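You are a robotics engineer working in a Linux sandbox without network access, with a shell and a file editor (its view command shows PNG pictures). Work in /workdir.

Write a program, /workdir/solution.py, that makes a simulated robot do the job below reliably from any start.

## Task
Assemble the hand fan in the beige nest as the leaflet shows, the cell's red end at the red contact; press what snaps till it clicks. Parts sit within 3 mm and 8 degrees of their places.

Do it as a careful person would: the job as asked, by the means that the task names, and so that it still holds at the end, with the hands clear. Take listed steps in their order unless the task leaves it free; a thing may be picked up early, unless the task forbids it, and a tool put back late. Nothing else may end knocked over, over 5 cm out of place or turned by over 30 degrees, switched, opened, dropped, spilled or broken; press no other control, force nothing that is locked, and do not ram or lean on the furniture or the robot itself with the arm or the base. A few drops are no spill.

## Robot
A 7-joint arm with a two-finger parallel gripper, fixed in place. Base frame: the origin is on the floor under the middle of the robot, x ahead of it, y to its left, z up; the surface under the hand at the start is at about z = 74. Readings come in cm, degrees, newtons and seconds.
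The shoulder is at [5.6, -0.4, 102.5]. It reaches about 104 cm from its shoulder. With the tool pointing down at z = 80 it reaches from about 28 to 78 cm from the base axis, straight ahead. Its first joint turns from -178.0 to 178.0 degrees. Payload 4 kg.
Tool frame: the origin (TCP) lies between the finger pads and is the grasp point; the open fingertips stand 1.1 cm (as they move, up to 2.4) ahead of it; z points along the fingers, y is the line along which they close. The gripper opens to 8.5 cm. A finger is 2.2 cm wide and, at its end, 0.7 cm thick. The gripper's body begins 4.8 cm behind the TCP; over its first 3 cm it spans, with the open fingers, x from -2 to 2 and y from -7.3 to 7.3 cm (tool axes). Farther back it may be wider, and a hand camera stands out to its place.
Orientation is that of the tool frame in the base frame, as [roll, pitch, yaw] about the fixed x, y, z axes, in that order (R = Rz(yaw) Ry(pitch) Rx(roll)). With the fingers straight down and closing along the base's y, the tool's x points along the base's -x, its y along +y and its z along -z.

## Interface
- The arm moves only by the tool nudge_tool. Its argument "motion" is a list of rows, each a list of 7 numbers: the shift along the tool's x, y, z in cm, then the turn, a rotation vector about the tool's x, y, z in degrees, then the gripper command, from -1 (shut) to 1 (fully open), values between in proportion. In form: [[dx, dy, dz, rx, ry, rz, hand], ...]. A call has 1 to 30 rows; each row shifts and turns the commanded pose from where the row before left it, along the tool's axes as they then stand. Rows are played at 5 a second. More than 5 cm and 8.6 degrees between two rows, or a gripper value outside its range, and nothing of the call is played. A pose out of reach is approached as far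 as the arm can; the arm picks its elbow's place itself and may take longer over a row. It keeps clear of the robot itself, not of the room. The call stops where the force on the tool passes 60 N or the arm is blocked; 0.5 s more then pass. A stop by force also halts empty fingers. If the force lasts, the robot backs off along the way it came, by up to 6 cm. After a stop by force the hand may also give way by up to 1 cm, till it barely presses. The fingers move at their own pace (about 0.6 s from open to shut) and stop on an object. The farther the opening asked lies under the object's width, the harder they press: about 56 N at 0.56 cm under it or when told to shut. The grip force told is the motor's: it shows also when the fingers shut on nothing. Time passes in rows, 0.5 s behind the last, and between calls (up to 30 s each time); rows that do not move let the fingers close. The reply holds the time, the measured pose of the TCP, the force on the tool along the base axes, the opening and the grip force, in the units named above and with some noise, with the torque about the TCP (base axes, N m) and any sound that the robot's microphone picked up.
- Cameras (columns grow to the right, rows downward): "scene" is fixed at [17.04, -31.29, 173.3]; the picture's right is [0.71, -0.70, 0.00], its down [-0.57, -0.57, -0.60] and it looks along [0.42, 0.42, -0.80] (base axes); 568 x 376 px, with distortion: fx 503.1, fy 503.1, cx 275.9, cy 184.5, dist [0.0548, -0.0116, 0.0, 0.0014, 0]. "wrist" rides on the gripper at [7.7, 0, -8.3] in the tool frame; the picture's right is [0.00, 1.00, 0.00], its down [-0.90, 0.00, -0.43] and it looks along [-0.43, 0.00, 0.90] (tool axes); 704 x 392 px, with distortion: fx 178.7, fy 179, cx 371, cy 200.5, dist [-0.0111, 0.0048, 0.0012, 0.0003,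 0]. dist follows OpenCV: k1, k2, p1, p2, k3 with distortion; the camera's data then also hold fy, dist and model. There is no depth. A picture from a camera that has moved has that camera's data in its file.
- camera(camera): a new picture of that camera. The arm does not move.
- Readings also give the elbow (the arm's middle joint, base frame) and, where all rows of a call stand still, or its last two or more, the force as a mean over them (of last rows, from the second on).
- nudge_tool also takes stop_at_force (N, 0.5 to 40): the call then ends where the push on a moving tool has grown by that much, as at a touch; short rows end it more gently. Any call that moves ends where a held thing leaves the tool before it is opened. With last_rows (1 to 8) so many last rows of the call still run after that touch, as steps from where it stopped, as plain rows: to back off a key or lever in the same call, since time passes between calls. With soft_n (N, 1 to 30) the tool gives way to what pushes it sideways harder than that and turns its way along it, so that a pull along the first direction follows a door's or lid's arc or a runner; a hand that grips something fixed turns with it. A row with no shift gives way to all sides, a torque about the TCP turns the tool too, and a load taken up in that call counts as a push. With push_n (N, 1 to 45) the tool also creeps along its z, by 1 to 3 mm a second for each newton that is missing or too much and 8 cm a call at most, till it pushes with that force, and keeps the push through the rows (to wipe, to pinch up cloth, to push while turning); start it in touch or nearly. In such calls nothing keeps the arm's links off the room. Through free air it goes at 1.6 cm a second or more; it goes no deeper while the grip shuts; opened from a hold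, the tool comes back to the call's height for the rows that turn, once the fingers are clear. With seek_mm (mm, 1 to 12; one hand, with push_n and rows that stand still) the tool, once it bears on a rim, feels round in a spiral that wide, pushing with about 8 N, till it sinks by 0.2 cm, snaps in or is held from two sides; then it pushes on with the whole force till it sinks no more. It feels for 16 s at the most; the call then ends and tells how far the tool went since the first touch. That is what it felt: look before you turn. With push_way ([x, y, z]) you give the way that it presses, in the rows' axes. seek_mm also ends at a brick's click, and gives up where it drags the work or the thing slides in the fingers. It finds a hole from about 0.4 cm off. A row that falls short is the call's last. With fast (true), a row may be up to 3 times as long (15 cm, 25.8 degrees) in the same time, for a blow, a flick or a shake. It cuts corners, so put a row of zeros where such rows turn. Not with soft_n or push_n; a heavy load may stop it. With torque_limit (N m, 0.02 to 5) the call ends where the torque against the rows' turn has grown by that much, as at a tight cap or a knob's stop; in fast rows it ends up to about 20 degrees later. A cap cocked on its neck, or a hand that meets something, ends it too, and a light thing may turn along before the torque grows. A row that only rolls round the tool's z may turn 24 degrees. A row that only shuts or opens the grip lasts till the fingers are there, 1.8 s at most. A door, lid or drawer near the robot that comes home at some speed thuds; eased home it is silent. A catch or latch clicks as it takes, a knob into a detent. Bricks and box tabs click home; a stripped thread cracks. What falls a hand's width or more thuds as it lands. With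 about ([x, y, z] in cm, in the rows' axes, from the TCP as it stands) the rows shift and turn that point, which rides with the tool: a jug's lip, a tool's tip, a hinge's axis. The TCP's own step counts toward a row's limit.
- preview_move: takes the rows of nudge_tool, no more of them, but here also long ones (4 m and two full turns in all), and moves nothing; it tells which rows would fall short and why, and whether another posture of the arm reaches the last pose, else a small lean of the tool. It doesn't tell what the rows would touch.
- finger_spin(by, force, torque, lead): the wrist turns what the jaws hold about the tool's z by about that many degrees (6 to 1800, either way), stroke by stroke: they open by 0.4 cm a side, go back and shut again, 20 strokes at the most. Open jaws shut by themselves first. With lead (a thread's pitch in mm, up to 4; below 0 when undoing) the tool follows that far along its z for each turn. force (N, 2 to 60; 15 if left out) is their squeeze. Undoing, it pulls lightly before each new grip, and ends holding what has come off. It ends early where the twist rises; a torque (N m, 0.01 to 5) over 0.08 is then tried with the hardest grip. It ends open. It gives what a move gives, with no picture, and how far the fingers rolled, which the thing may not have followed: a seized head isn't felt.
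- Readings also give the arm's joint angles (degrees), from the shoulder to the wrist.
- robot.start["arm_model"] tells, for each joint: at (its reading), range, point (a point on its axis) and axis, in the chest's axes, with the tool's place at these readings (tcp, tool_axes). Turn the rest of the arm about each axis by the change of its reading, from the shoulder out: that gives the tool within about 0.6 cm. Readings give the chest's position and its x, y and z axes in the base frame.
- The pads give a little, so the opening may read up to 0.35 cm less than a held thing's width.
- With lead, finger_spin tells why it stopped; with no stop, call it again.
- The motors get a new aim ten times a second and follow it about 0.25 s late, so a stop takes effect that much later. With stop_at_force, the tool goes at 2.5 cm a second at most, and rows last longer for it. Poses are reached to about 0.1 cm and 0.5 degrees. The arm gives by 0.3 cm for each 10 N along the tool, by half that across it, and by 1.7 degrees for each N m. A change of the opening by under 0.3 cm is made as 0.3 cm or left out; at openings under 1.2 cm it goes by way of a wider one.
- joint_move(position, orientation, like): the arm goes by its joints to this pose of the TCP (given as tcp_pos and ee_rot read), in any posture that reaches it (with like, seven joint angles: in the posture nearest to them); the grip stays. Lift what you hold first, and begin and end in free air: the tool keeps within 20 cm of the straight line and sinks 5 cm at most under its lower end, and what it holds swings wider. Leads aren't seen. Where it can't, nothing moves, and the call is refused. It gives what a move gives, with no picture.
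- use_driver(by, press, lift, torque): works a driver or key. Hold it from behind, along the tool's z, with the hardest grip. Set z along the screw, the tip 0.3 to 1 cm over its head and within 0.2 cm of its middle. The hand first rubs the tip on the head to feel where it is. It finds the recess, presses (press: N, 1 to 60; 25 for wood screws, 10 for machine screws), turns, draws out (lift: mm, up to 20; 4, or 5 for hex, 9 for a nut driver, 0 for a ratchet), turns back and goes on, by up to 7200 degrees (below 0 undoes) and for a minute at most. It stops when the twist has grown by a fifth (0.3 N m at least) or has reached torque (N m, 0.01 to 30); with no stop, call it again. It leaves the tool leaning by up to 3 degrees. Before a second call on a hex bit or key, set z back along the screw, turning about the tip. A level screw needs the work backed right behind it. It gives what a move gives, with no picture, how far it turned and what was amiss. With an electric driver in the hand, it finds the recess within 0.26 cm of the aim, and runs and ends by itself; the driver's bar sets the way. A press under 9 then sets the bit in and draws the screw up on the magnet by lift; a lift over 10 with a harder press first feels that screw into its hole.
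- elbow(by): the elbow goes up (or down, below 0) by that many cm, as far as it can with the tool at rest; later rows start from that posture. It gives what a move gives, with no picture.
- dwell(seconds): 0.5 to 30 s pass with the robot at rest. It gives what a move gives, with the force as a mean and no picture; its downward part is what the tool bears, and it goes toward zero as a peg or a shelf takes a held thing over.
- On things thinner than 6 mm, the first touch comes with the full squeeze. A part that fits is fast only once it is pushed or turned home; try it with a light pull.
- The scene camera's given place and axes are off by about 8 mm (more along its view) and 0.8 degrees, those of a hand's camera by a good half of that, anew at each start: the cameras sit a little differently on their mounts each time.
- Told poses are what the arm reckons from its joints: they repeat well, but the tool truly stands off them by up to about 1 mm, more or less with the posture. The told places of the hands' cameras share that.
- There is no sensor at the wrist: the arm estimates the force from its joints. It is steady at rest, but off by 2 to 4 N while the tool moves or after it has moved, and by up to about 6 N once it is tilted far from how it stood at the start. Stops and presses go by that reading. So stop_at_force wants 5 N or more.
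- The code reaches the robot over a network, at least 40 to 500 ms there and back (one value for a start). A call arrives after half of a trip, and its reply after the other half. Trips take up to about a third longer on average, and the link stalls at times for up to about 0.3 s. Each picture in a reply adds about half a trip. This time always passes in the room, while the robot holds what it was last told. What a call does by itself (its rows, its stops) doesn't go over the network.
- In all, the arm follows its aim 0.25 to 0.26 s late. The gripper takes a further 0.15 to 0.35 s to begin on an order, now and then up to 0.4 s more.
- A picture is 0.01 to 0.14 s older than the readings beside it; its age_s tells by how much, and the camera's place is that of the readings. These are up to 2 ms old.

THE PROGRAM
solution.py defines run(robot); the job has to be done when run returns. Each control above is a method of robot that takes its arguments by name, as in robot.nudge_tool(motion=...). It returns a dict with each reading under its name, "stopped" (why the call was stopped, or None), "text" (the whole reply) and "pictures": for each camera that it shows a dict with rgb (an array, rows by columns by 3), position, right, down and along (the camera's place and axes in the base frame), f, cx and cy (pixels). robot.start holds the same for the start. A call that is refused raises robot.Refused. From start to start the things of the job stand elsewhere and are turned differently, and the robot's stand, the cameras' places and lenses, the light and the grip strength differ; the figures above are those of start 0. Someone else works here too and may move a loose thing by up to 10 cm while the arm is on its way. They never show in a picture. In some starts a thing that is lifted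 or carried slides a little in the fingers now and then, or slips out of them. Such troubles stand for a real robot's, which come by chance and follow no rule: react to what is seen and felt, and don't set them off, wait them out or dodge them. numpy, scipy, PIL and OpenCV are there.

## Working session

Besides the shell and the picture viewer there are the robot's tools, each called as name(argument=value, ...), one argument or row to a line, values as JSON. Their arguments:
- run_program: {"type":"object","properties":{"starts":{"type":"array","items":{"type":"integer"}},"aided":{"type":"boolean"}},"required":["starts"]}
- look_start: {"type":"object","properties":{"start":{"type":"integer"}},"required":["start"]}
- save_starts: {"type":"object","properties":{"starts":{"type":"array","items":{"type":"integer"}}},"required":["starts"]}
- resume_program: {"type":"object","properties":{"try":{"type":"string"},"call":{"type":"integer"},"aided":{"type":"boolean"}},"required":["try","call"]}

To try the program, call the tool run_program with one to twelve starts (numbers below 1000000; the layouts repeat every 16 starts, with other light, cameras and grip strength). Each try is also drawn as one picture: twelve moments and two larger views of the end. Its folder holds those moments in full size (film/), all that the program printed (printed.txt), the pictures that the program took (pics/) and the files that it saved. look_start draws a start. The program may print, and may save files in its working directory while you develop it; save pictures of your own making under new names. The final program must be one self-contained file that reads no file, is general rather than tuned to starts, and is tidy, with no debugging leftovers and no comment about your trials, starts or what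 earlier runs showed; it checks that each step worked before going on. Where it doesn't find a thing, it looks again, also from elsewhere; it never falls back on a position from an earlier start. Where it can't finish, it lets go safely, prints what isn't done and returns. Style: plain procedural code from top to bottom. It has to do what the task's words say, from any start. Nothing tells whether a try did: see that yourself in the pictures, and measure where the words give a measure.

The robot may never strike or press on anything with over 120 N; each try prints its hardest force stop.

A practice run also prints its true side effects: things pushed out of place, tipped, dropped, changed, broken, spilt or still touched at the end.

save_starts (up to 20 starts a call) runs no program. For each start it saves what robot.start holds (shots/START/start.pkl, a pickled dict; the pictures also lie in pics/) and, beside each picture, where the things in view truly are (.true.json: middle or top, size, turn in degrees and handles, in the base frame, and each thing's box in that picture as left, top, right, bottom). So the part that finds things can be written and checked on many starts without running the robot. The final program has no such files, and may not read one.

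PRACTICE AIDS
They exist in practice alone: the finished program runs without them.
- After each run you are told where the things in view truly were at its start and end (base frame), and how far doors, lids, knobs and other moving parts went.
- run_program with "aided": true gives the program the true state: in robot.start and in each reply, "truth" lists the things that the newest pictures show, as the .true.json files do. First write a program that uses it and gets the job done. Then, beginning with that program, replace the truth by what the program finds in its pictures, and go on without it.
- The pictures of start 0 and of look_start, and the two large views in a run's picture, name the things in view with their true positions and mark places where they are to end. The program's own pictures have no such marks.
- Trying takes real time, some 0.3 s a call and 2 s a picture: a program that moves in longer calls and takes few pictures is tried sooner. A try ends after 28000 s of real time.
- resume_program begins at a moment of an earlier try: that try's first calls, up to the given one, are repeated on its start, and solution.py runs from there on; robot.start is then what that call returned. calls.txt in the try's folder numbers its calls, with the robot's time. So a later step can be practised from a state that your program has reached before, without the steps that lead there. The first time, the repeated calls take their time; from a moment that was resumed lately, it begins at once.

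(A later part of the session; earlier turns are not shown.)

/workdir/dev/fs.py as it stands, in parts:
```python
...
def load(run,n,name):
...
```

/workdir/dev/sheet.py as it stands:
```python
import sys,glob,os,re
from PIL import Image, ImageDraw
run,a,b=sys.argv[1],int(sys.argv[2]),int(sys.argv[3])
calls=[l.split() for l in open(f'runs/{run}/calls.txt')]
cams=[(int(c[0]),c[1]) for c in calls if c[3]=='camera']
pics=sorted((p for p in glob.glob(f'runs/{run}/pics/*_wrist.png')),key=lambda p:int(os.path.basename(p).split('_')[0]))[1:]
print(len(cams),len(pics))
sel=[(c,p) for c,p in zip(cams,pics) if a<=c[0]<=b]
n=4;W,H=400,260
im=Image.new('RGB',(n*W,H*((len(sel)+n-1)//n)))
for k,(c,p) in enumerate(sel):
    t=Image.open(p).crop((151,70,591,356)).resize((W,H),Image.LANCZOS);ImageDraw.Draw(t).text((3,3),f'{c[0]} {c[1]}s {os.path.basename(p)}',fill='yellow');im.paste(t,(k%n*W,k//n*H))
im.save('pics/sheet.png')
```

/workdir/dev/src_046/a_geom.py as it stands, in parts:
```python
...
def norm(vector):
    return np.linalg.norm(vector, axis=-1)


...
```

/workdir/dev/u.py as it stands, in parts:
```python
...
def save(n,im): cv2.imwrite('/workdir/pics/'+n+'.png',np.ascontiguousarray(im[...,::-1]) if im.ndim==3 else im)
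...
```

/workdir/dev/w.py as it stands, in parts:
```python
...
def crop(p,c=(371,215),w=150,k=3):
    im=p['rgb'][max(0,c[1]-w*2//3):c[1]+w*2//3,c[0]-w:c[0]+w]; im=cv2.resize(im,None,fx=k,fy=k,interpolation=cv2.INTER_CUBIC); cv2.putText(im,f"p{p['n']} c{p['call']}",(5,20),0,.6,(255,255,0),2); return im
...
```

View /workdir/runs/052_start187/film.png

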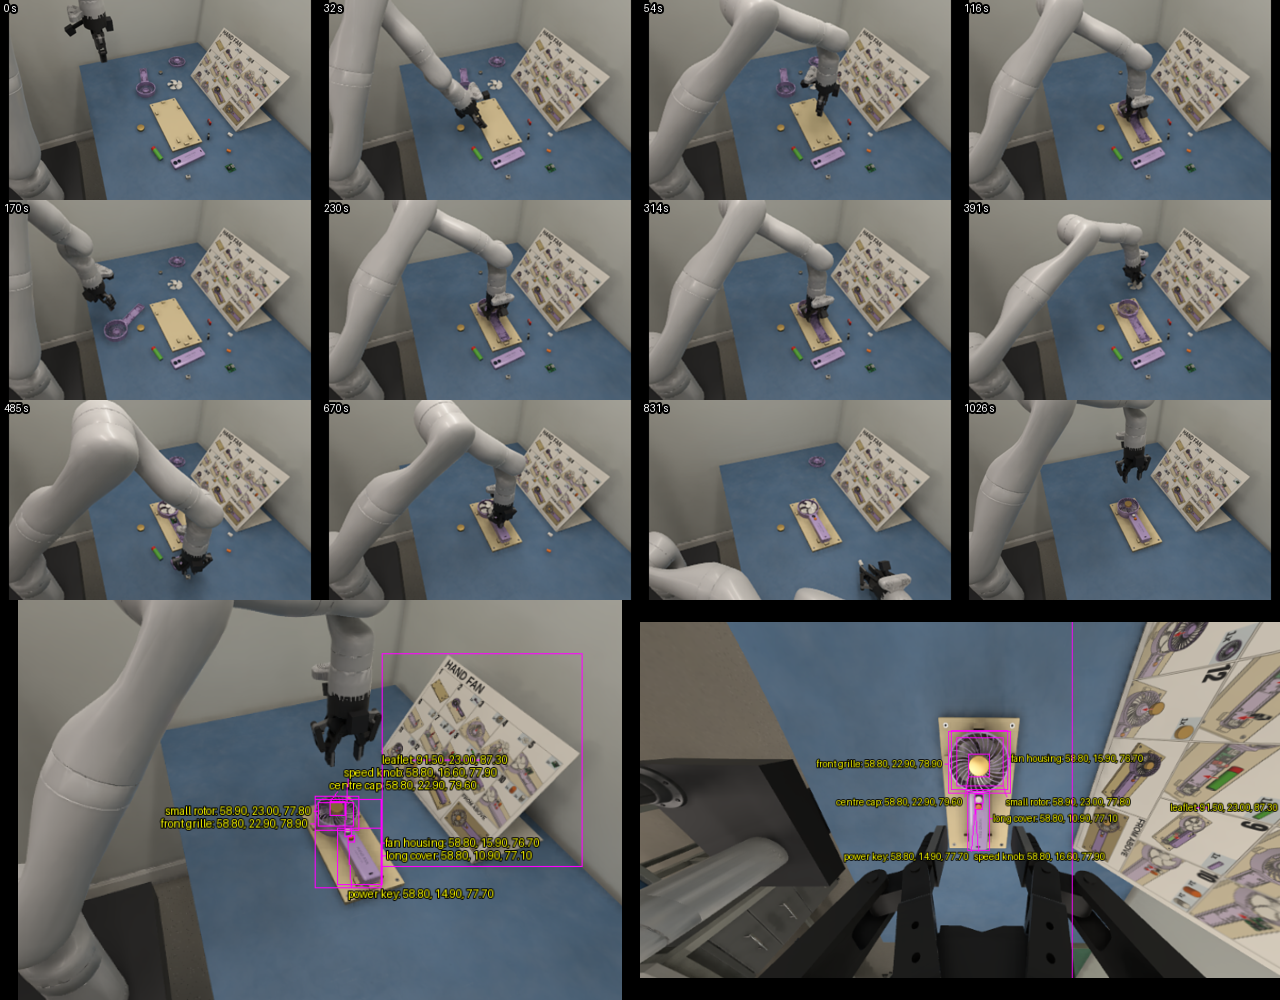

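```bash
cd /workdir && awk '$2>85 && $2<260' runs/052_start187/calls.txt | awk '{printf "%s:%s:%s ",$1,$2,substr($4,1,3)}'; echo; python3 dev/sheet.py 052_start187 38 85
python3 - <<'E'
import glob,json,os,numpy as np,cv2
from PIL import Image
H={178:(53.8,.9),179:(53.8,11),180:(53.7,5.9),181:(58.8,11),182:(53.7,5.9),183:(53.8,-9.2),184:(63.8,5.8),185:(53.8,10.8),186:(53.8,-9.2),187:(58.8,15.9),188:(53.8,10.8),189:(58.9,-4.2)}
tiles=[]
for s,(hx,hy) in H.items():
    best=None
    fs=sorted(glob.glob(f'runs/052_start{s}/pics/*_wrist.png'),key=lambda p:int(os.path.basename(p).split('_')[0]))
    cell=np.array([hx,hy+7-13.09,76.4])
    for f in fs[17:]:
        j=json.load(open(f[:-3]+'json')); d=cell-np.array(j['position']); dist=np.linalg.norm(d)
        c=np.array([d@j['right'],d@j['down'],d@j['along']])
        if abs(dist-17)<0.9 and abs(c[0]/c[2])<0.05 and abs(c[1]/c[2]+0.1)<0.035: best=(f,j,c)
    f,j,c=best
    u,v=j['cx']+j['f']*c[0]/c[2],j['cy']+j['f']*c[1]/c[2]
    im=Image.open(f).crop((int(u-45),int(v-135),int(u+45),int(v+85))).resize((270,660),Image.BICUBIC)
    im=np.array(im.convert('RGB')); cv2.putText(im,f'{s} {os.path.basename(f)[:3]}',(4,20),0,.6,(255,255,0),2); tiles.append(im)
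Image.fromarray(np.vstack([np.hstack(tiles[:6]),np.hstack(tiles[6:])])).save('pics/t.png')
E
```

```text
40:93.7:nud 41:94.9:nud 42:96.6:elb 43:97.0:cam 44:99.6:nud 45:101.8:nud 46:103.7:nud 47:104.0:cam 48:110.2:nud 49:110.5:cam 50:112.0:nud 51:114.4:nud 52:116.4:nud 53:117.8:nud 54:119.5:nud 55:119.8:cam 56:121.2:nud 57:123.6:nud 58:125.8:nud 59:127.2:nud 60:128.8:nud 61:129.2:cam 62:134.2:nud 63:134.6:cam 64:138.2:nud 65:140.0:nud 66:141.2:nud 67:143.7:nud 68:144.0:cam 69:146.4:nud 70:146.8:cam 71:149.2:nud 72:149.5:cam 73:169.6:nud 74:169.9:cam 75:172.3:nud 76:172.6:cam 77:175.0:nud 78:175.4:cam 79:195.5:nud 80:197.7:nud 81:199.6:nud 82:199.9:cam 83:204.9:nud 84:205.2:cam 85:206.6:nud 86:208.9:nud 87:211.0:nud 88:212.2:nud 89:213.8:nud 90:214.2:cam 91:215.6:nud 92:217.9:nud 93:219.9:nud 94:221.2:nud 95:222.8:nud 96:223.1:cam 97:224.6:nud 98:226.8:nud 99:228.9:nud 100:230.1:nud 101:235.0:nud 102:235.3:cam 103:238.8:nud 104:240.1:nud 105:241.9:nud 106:243.2:nud 107:245.8:nud 108:246.2:cam 109:248.6:nud 110:248.9:cam 111:251.3:nud 112:251.6:cam 
122 122
```

View /workdir/pics/sheet.png

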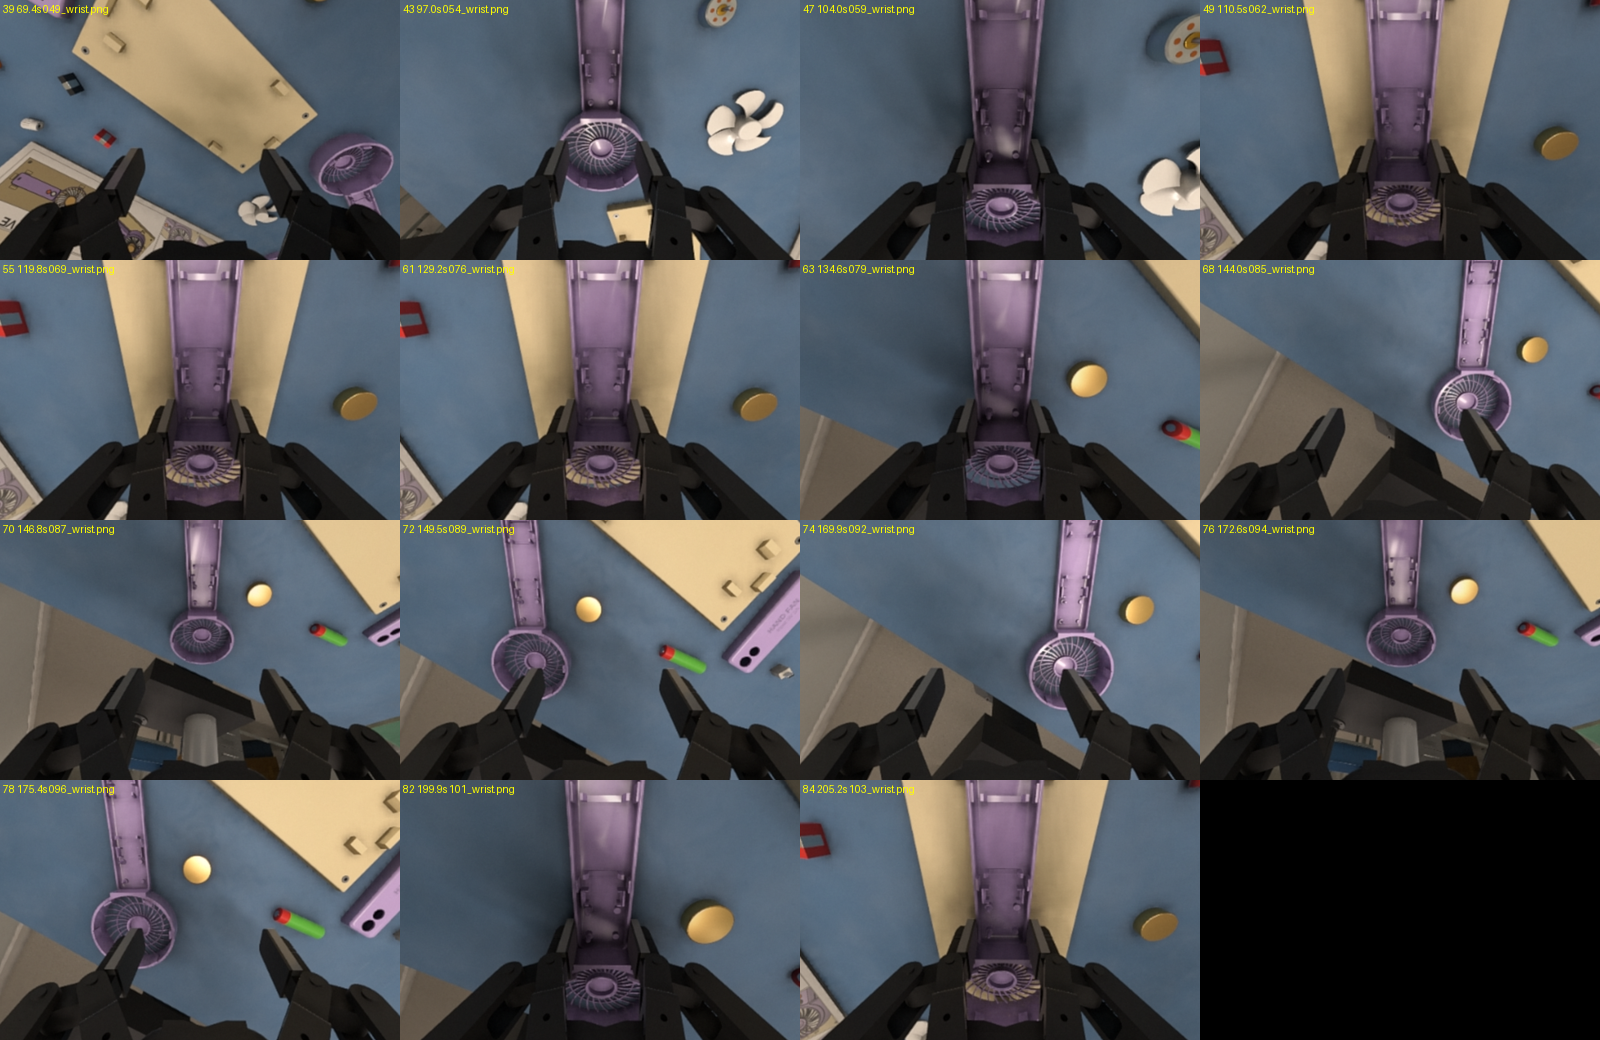

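View /workdir/pics/t.png

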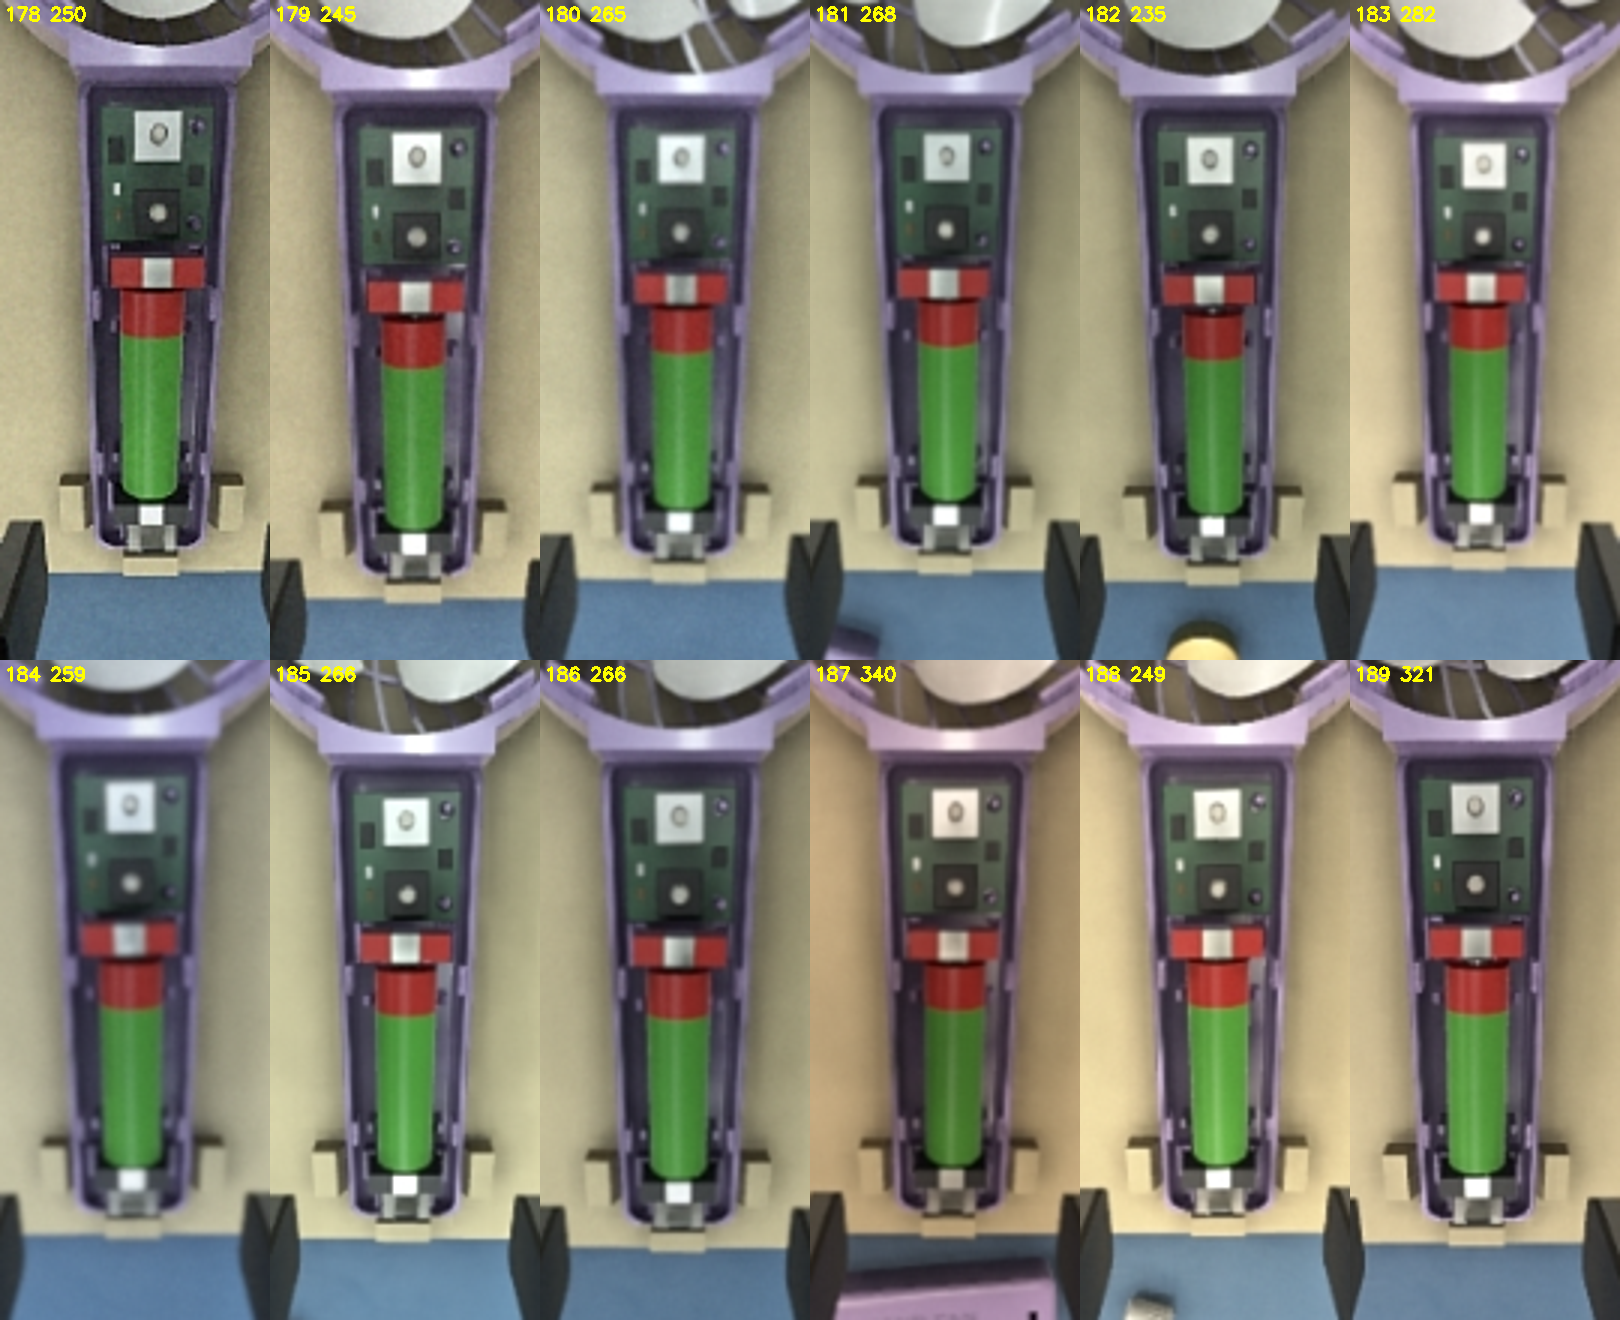

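```bash
cd /workdir && python3 - <<'E'
import glob,os,json,numpy as np
from PIL import Image, ImageDraw
rows=[]
for s in range(178,190):
    run=f'runs/052_start{s}'
    calls=[l.split() for l in open(run+'/calls.txt')]
    cams=[(int(c[0]),float(c[1])) for c in calls if c[3]=='camera']
    pics=sorted(glob.glob(run+'/pics/*_wrist.png'),key=lambda p:int(os.path.basename(p).split('_')[0]))[1:]
    k=17; ep=[]
    while k<len(cams)-5:
        if all(cams[k+i+1][0]-cams[k+i][0]<=3 for i in range(3)):
            e=k
            while e+1<len(cams) and cams[e+1][0]-cams[e][0]<=3: e+=1
            ep.append((k,e)); k=e
        k+=1
    print(s,[(cams[a][0],cams[b][0]) for a,b in ep])
    for a,b in ep: rows.append((s,[(cams[i],pics[i]) for i in (a-2,a-1,a,a+1,b)]))
W,H=330,215
for n,part in enumerate((rows[:8],rows[8:16],rows[16:])):
    if not part: continue
    im=Image.new('RGB',(5*W,H*len(part)))
    for r,(s,sel) in enumerate(part):
        for c,(cam,p) in enumerate(sel):
            t=Image.open(p).crop((151,70,591,356)).resize((W,H),Image.LANCZOS); ImageDraw.Draw(t).text((3,3),f'{s} c{cam[0]} {cam[1]}s',fill='yellow'); im.paste(t,(c*W,r*H))
    im.save(f'pics/ep{n}.png')
print(len(rows))
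E
```

```text
178 []
179 []
180 []
181 [(266, 276), (298, 304), (356, 373), (388, 401)]
182 []
183 [(251, 264)]
184 []
185 [(367, 375)]
186 []
187 [(68, 78), (108, 118), (423, 437)]
188 [(224, 236)]
189 [(120, 133), (146, 156), (335, 348), (366, 372)]
14
```

View /workdir/pics/ep0.png

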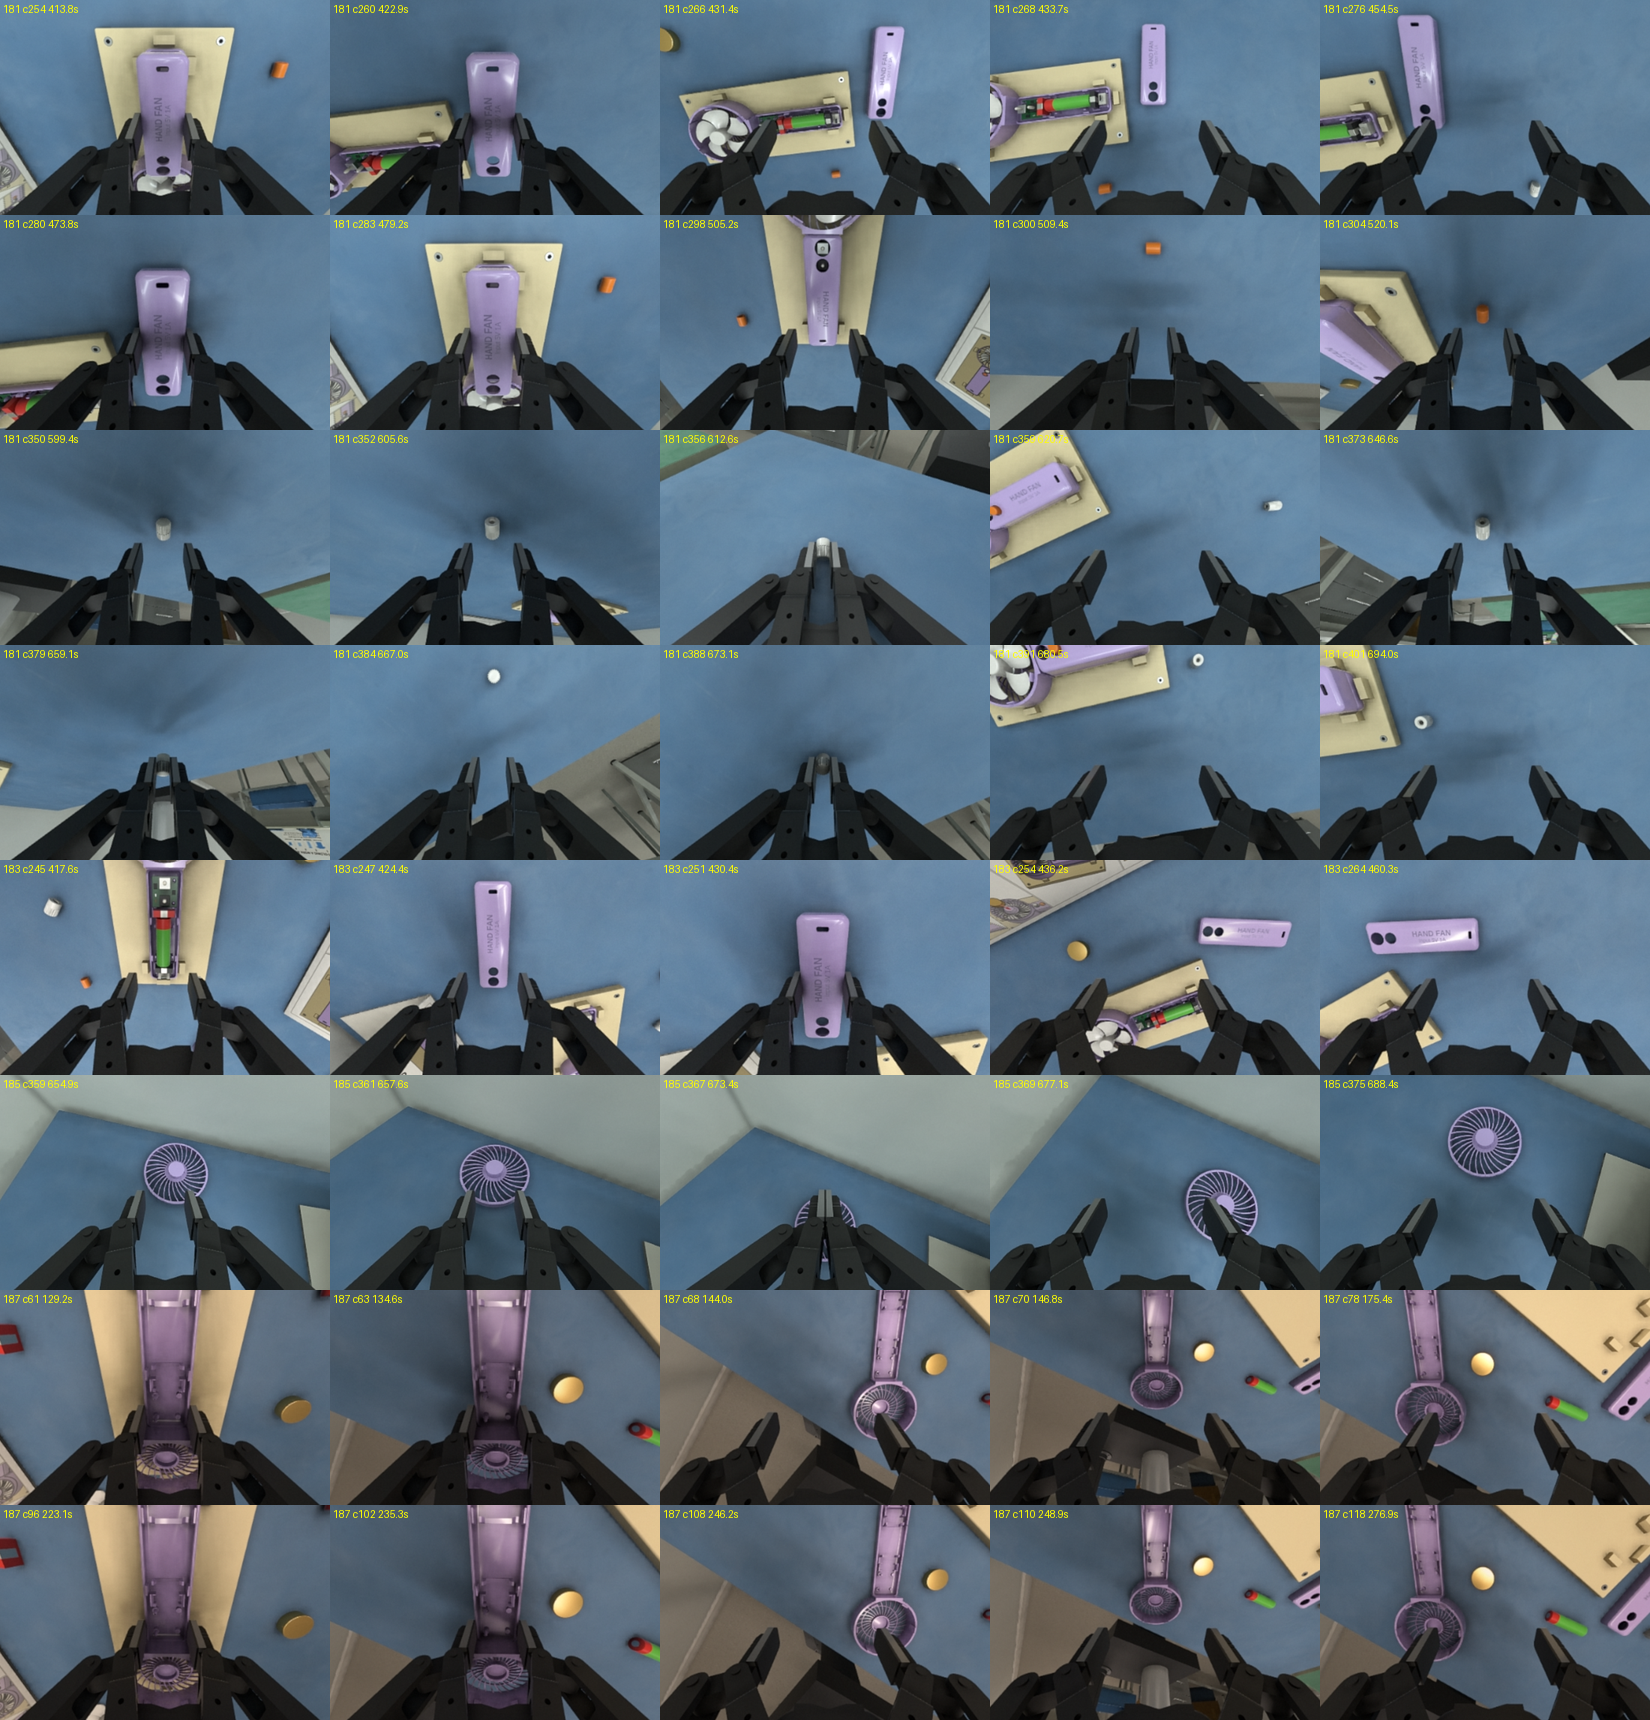

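View /workdir/pics/ep1.png

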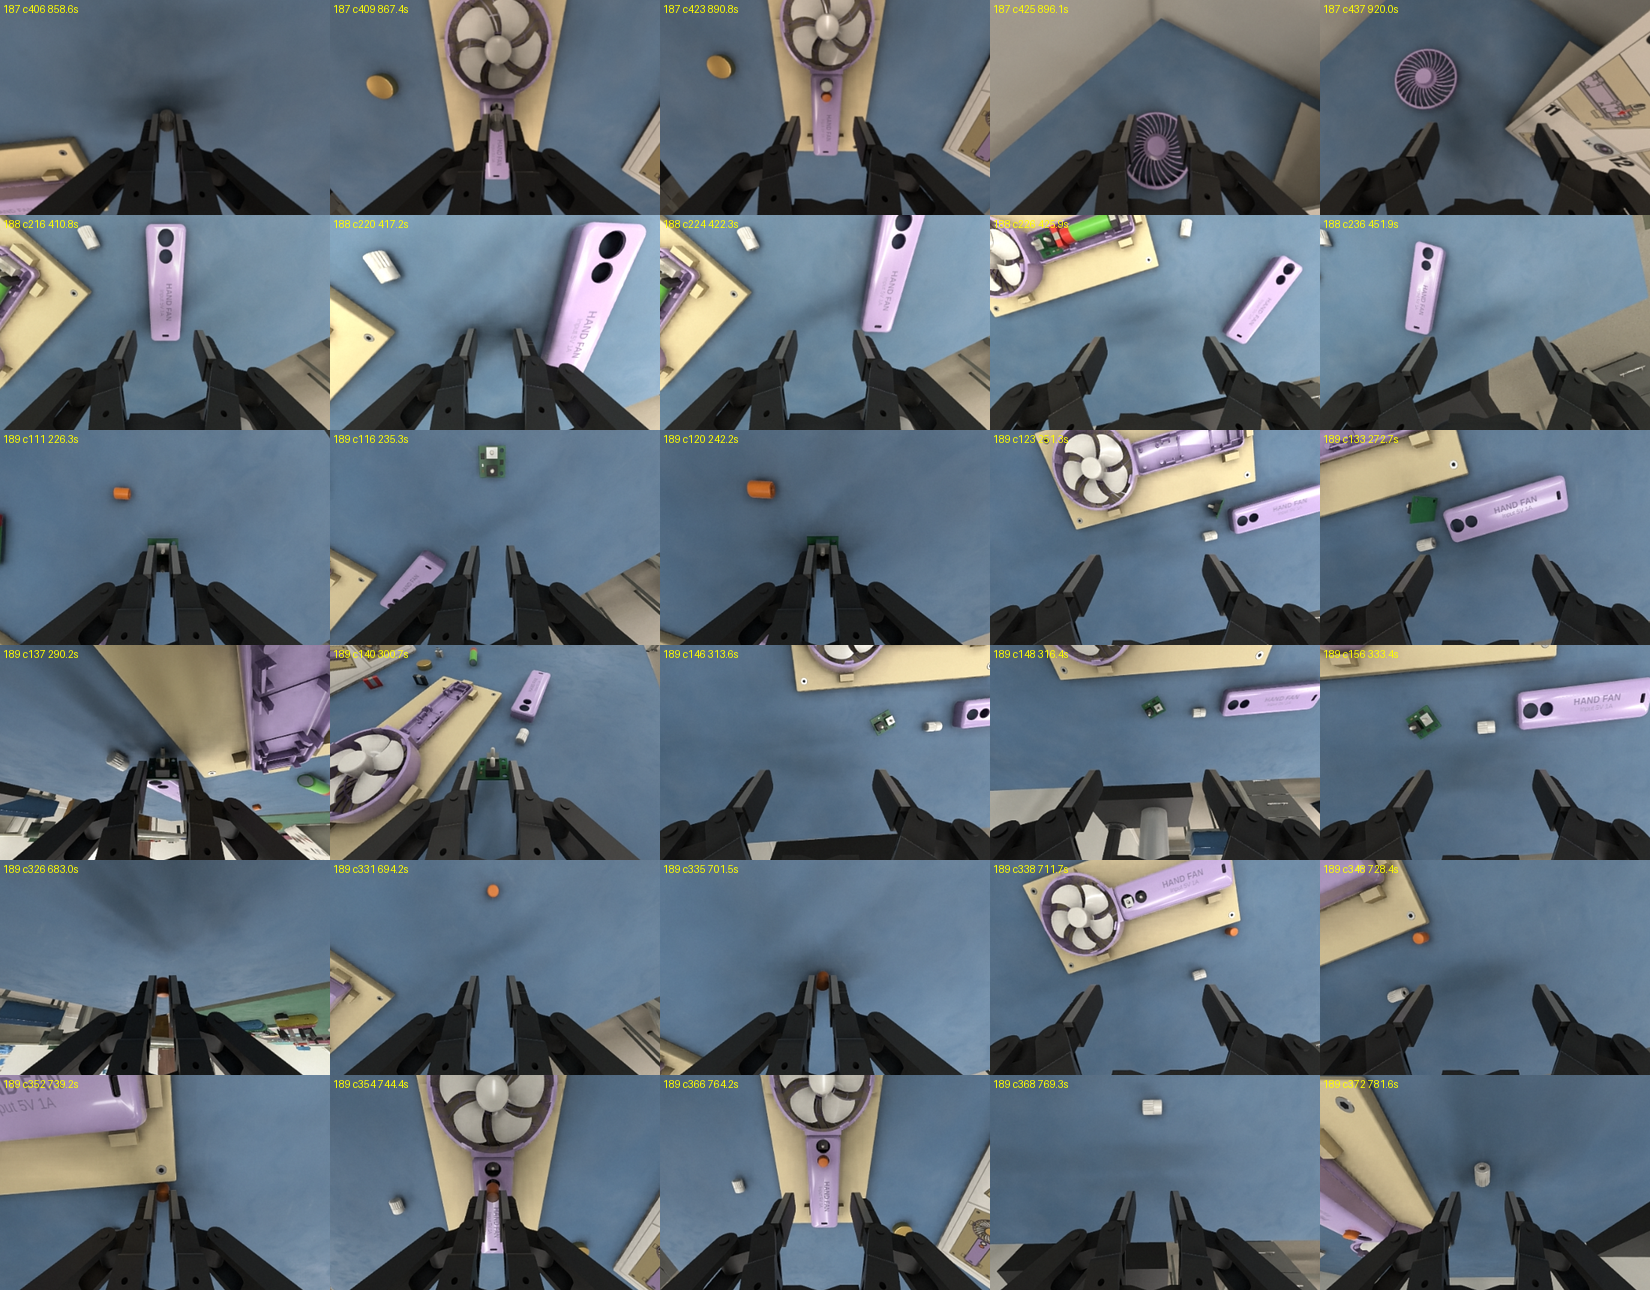

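```bash
cd /workdir && cmp solution.py runs/052_start189/solution.py && echo "solution.py is the tested file"; python3 -m py_compile solution.py; sed -n 1,30p solution.py; grep -n "#" solution.py | grep -v -- "-----" | cut -c1-170
```

```text
solution.py is the tested file
"""Assemble the hand fan in its nest, step by step as the leaflet shows.

Every part is found with the hand camera: colour gives the rough place, an edge
model of the part gives the exact pose. Lengths are in cm, angles in degrees.
"""
import cv2
import numpy as np
from scipy.optimize import least_squares
from scipy.spatial.transform import Rotation

TABLE = 74.0
SHOULDER = np.array([5.6, 0.0, 102.5])
UP = np.array([0.0, 0.0, 1.0])

PLATE = 1.17
SCREWS = np.array([(x, y, 1.3) for x in (-12.68, 12.68) for y in (-5.59, 5.59)])
NEST_BLOCKS = [(-12.6, 0, 1.0, 1.8), (12.6, 0, 1.0, 1.8), (-6.95, -5.58, 1.8, 1.0), (-6.95, 5.58, 1.8, 1.0),
               (10.4, -2.58, 1.8, 1.0), (10.4, 2.58, 1.8, 1.0)]

# Colours against the table's: red over green, blue over green and brightness (logarithms), then their spreads.
COLOURS = {"table": (0.02, -0.01, -0.1, 0.04, 0.04, 0.25), "beige": (0.27, -0.33, 0.4, 0.06, 0.12, 0.25),
           "lilac": (0.31, 0.02, 0.3, 0.06, 0.07, 0.35), "steel": (0.24, -0.22, 0.4, 0.05, 0.05, 0.25),
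           "brass": (0.35, -0.55, 0.2, 0.06, 0.15, 0.35), "white": (0.23, -0.21, 0.5, 0.04, 0.04, 0.18),
           "black": (0.18, -0.19, -0.6, 0.06, 0.07, 0.22), "board": (-0.15, -0.39, -0.35, 0.15, 0.09, 0.25),
           "slot": (0.2, -0.18, -0.3, 0.05, 0.06, 0.22), "red": (1.07, -0.25, -0.15, 0.18, 0.1, 0.3),
           "hole": (0.15, 0.03, -0.9, 0.12, 0.12, 0.3), "green": (-0.28, -0.88, 0, 0.1, 0.12, 0.3),
           "orange": (0.64, -0.63, 0.1, 0.1, 0.15, 0.33), "underside": (-0.7, -0.75, -0.5, 0.2, 0.15, 0.3),
           "paper": (0.23, -0.25, 0.3, 0.05, 0.06, 0.25), "metal": (0.2, -0.2, 0.15, 0.06, 0.06, 0.4)}

now = {}  # the robot, its newest readings and what is known of the things
20:# Colours against the table's: red over green, blue over green and brightness (logarithms), then their spreads.
30:now = {}  # the robot, its newest readings and what is known of the things
192:# A part's origin is the middle of its foot. The housing's lies under the middle of its ring,
193:# with x towards the tail.
366:PARTS = {  # in the leaflet's order
1292:              (0, 80, 10, 24), (0, 140, 0, 20), (0, -80, 10, 24), (0, -140, 0, 20)]  # along the nest, yaw, lean, distance
1715:AIMS = [(0, 0), (0, -0.08), (0, 0.08), (0, 0), (0.09, 0), (-0.09, 0)]  # where to aim, in turn, if a part does not go in
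```

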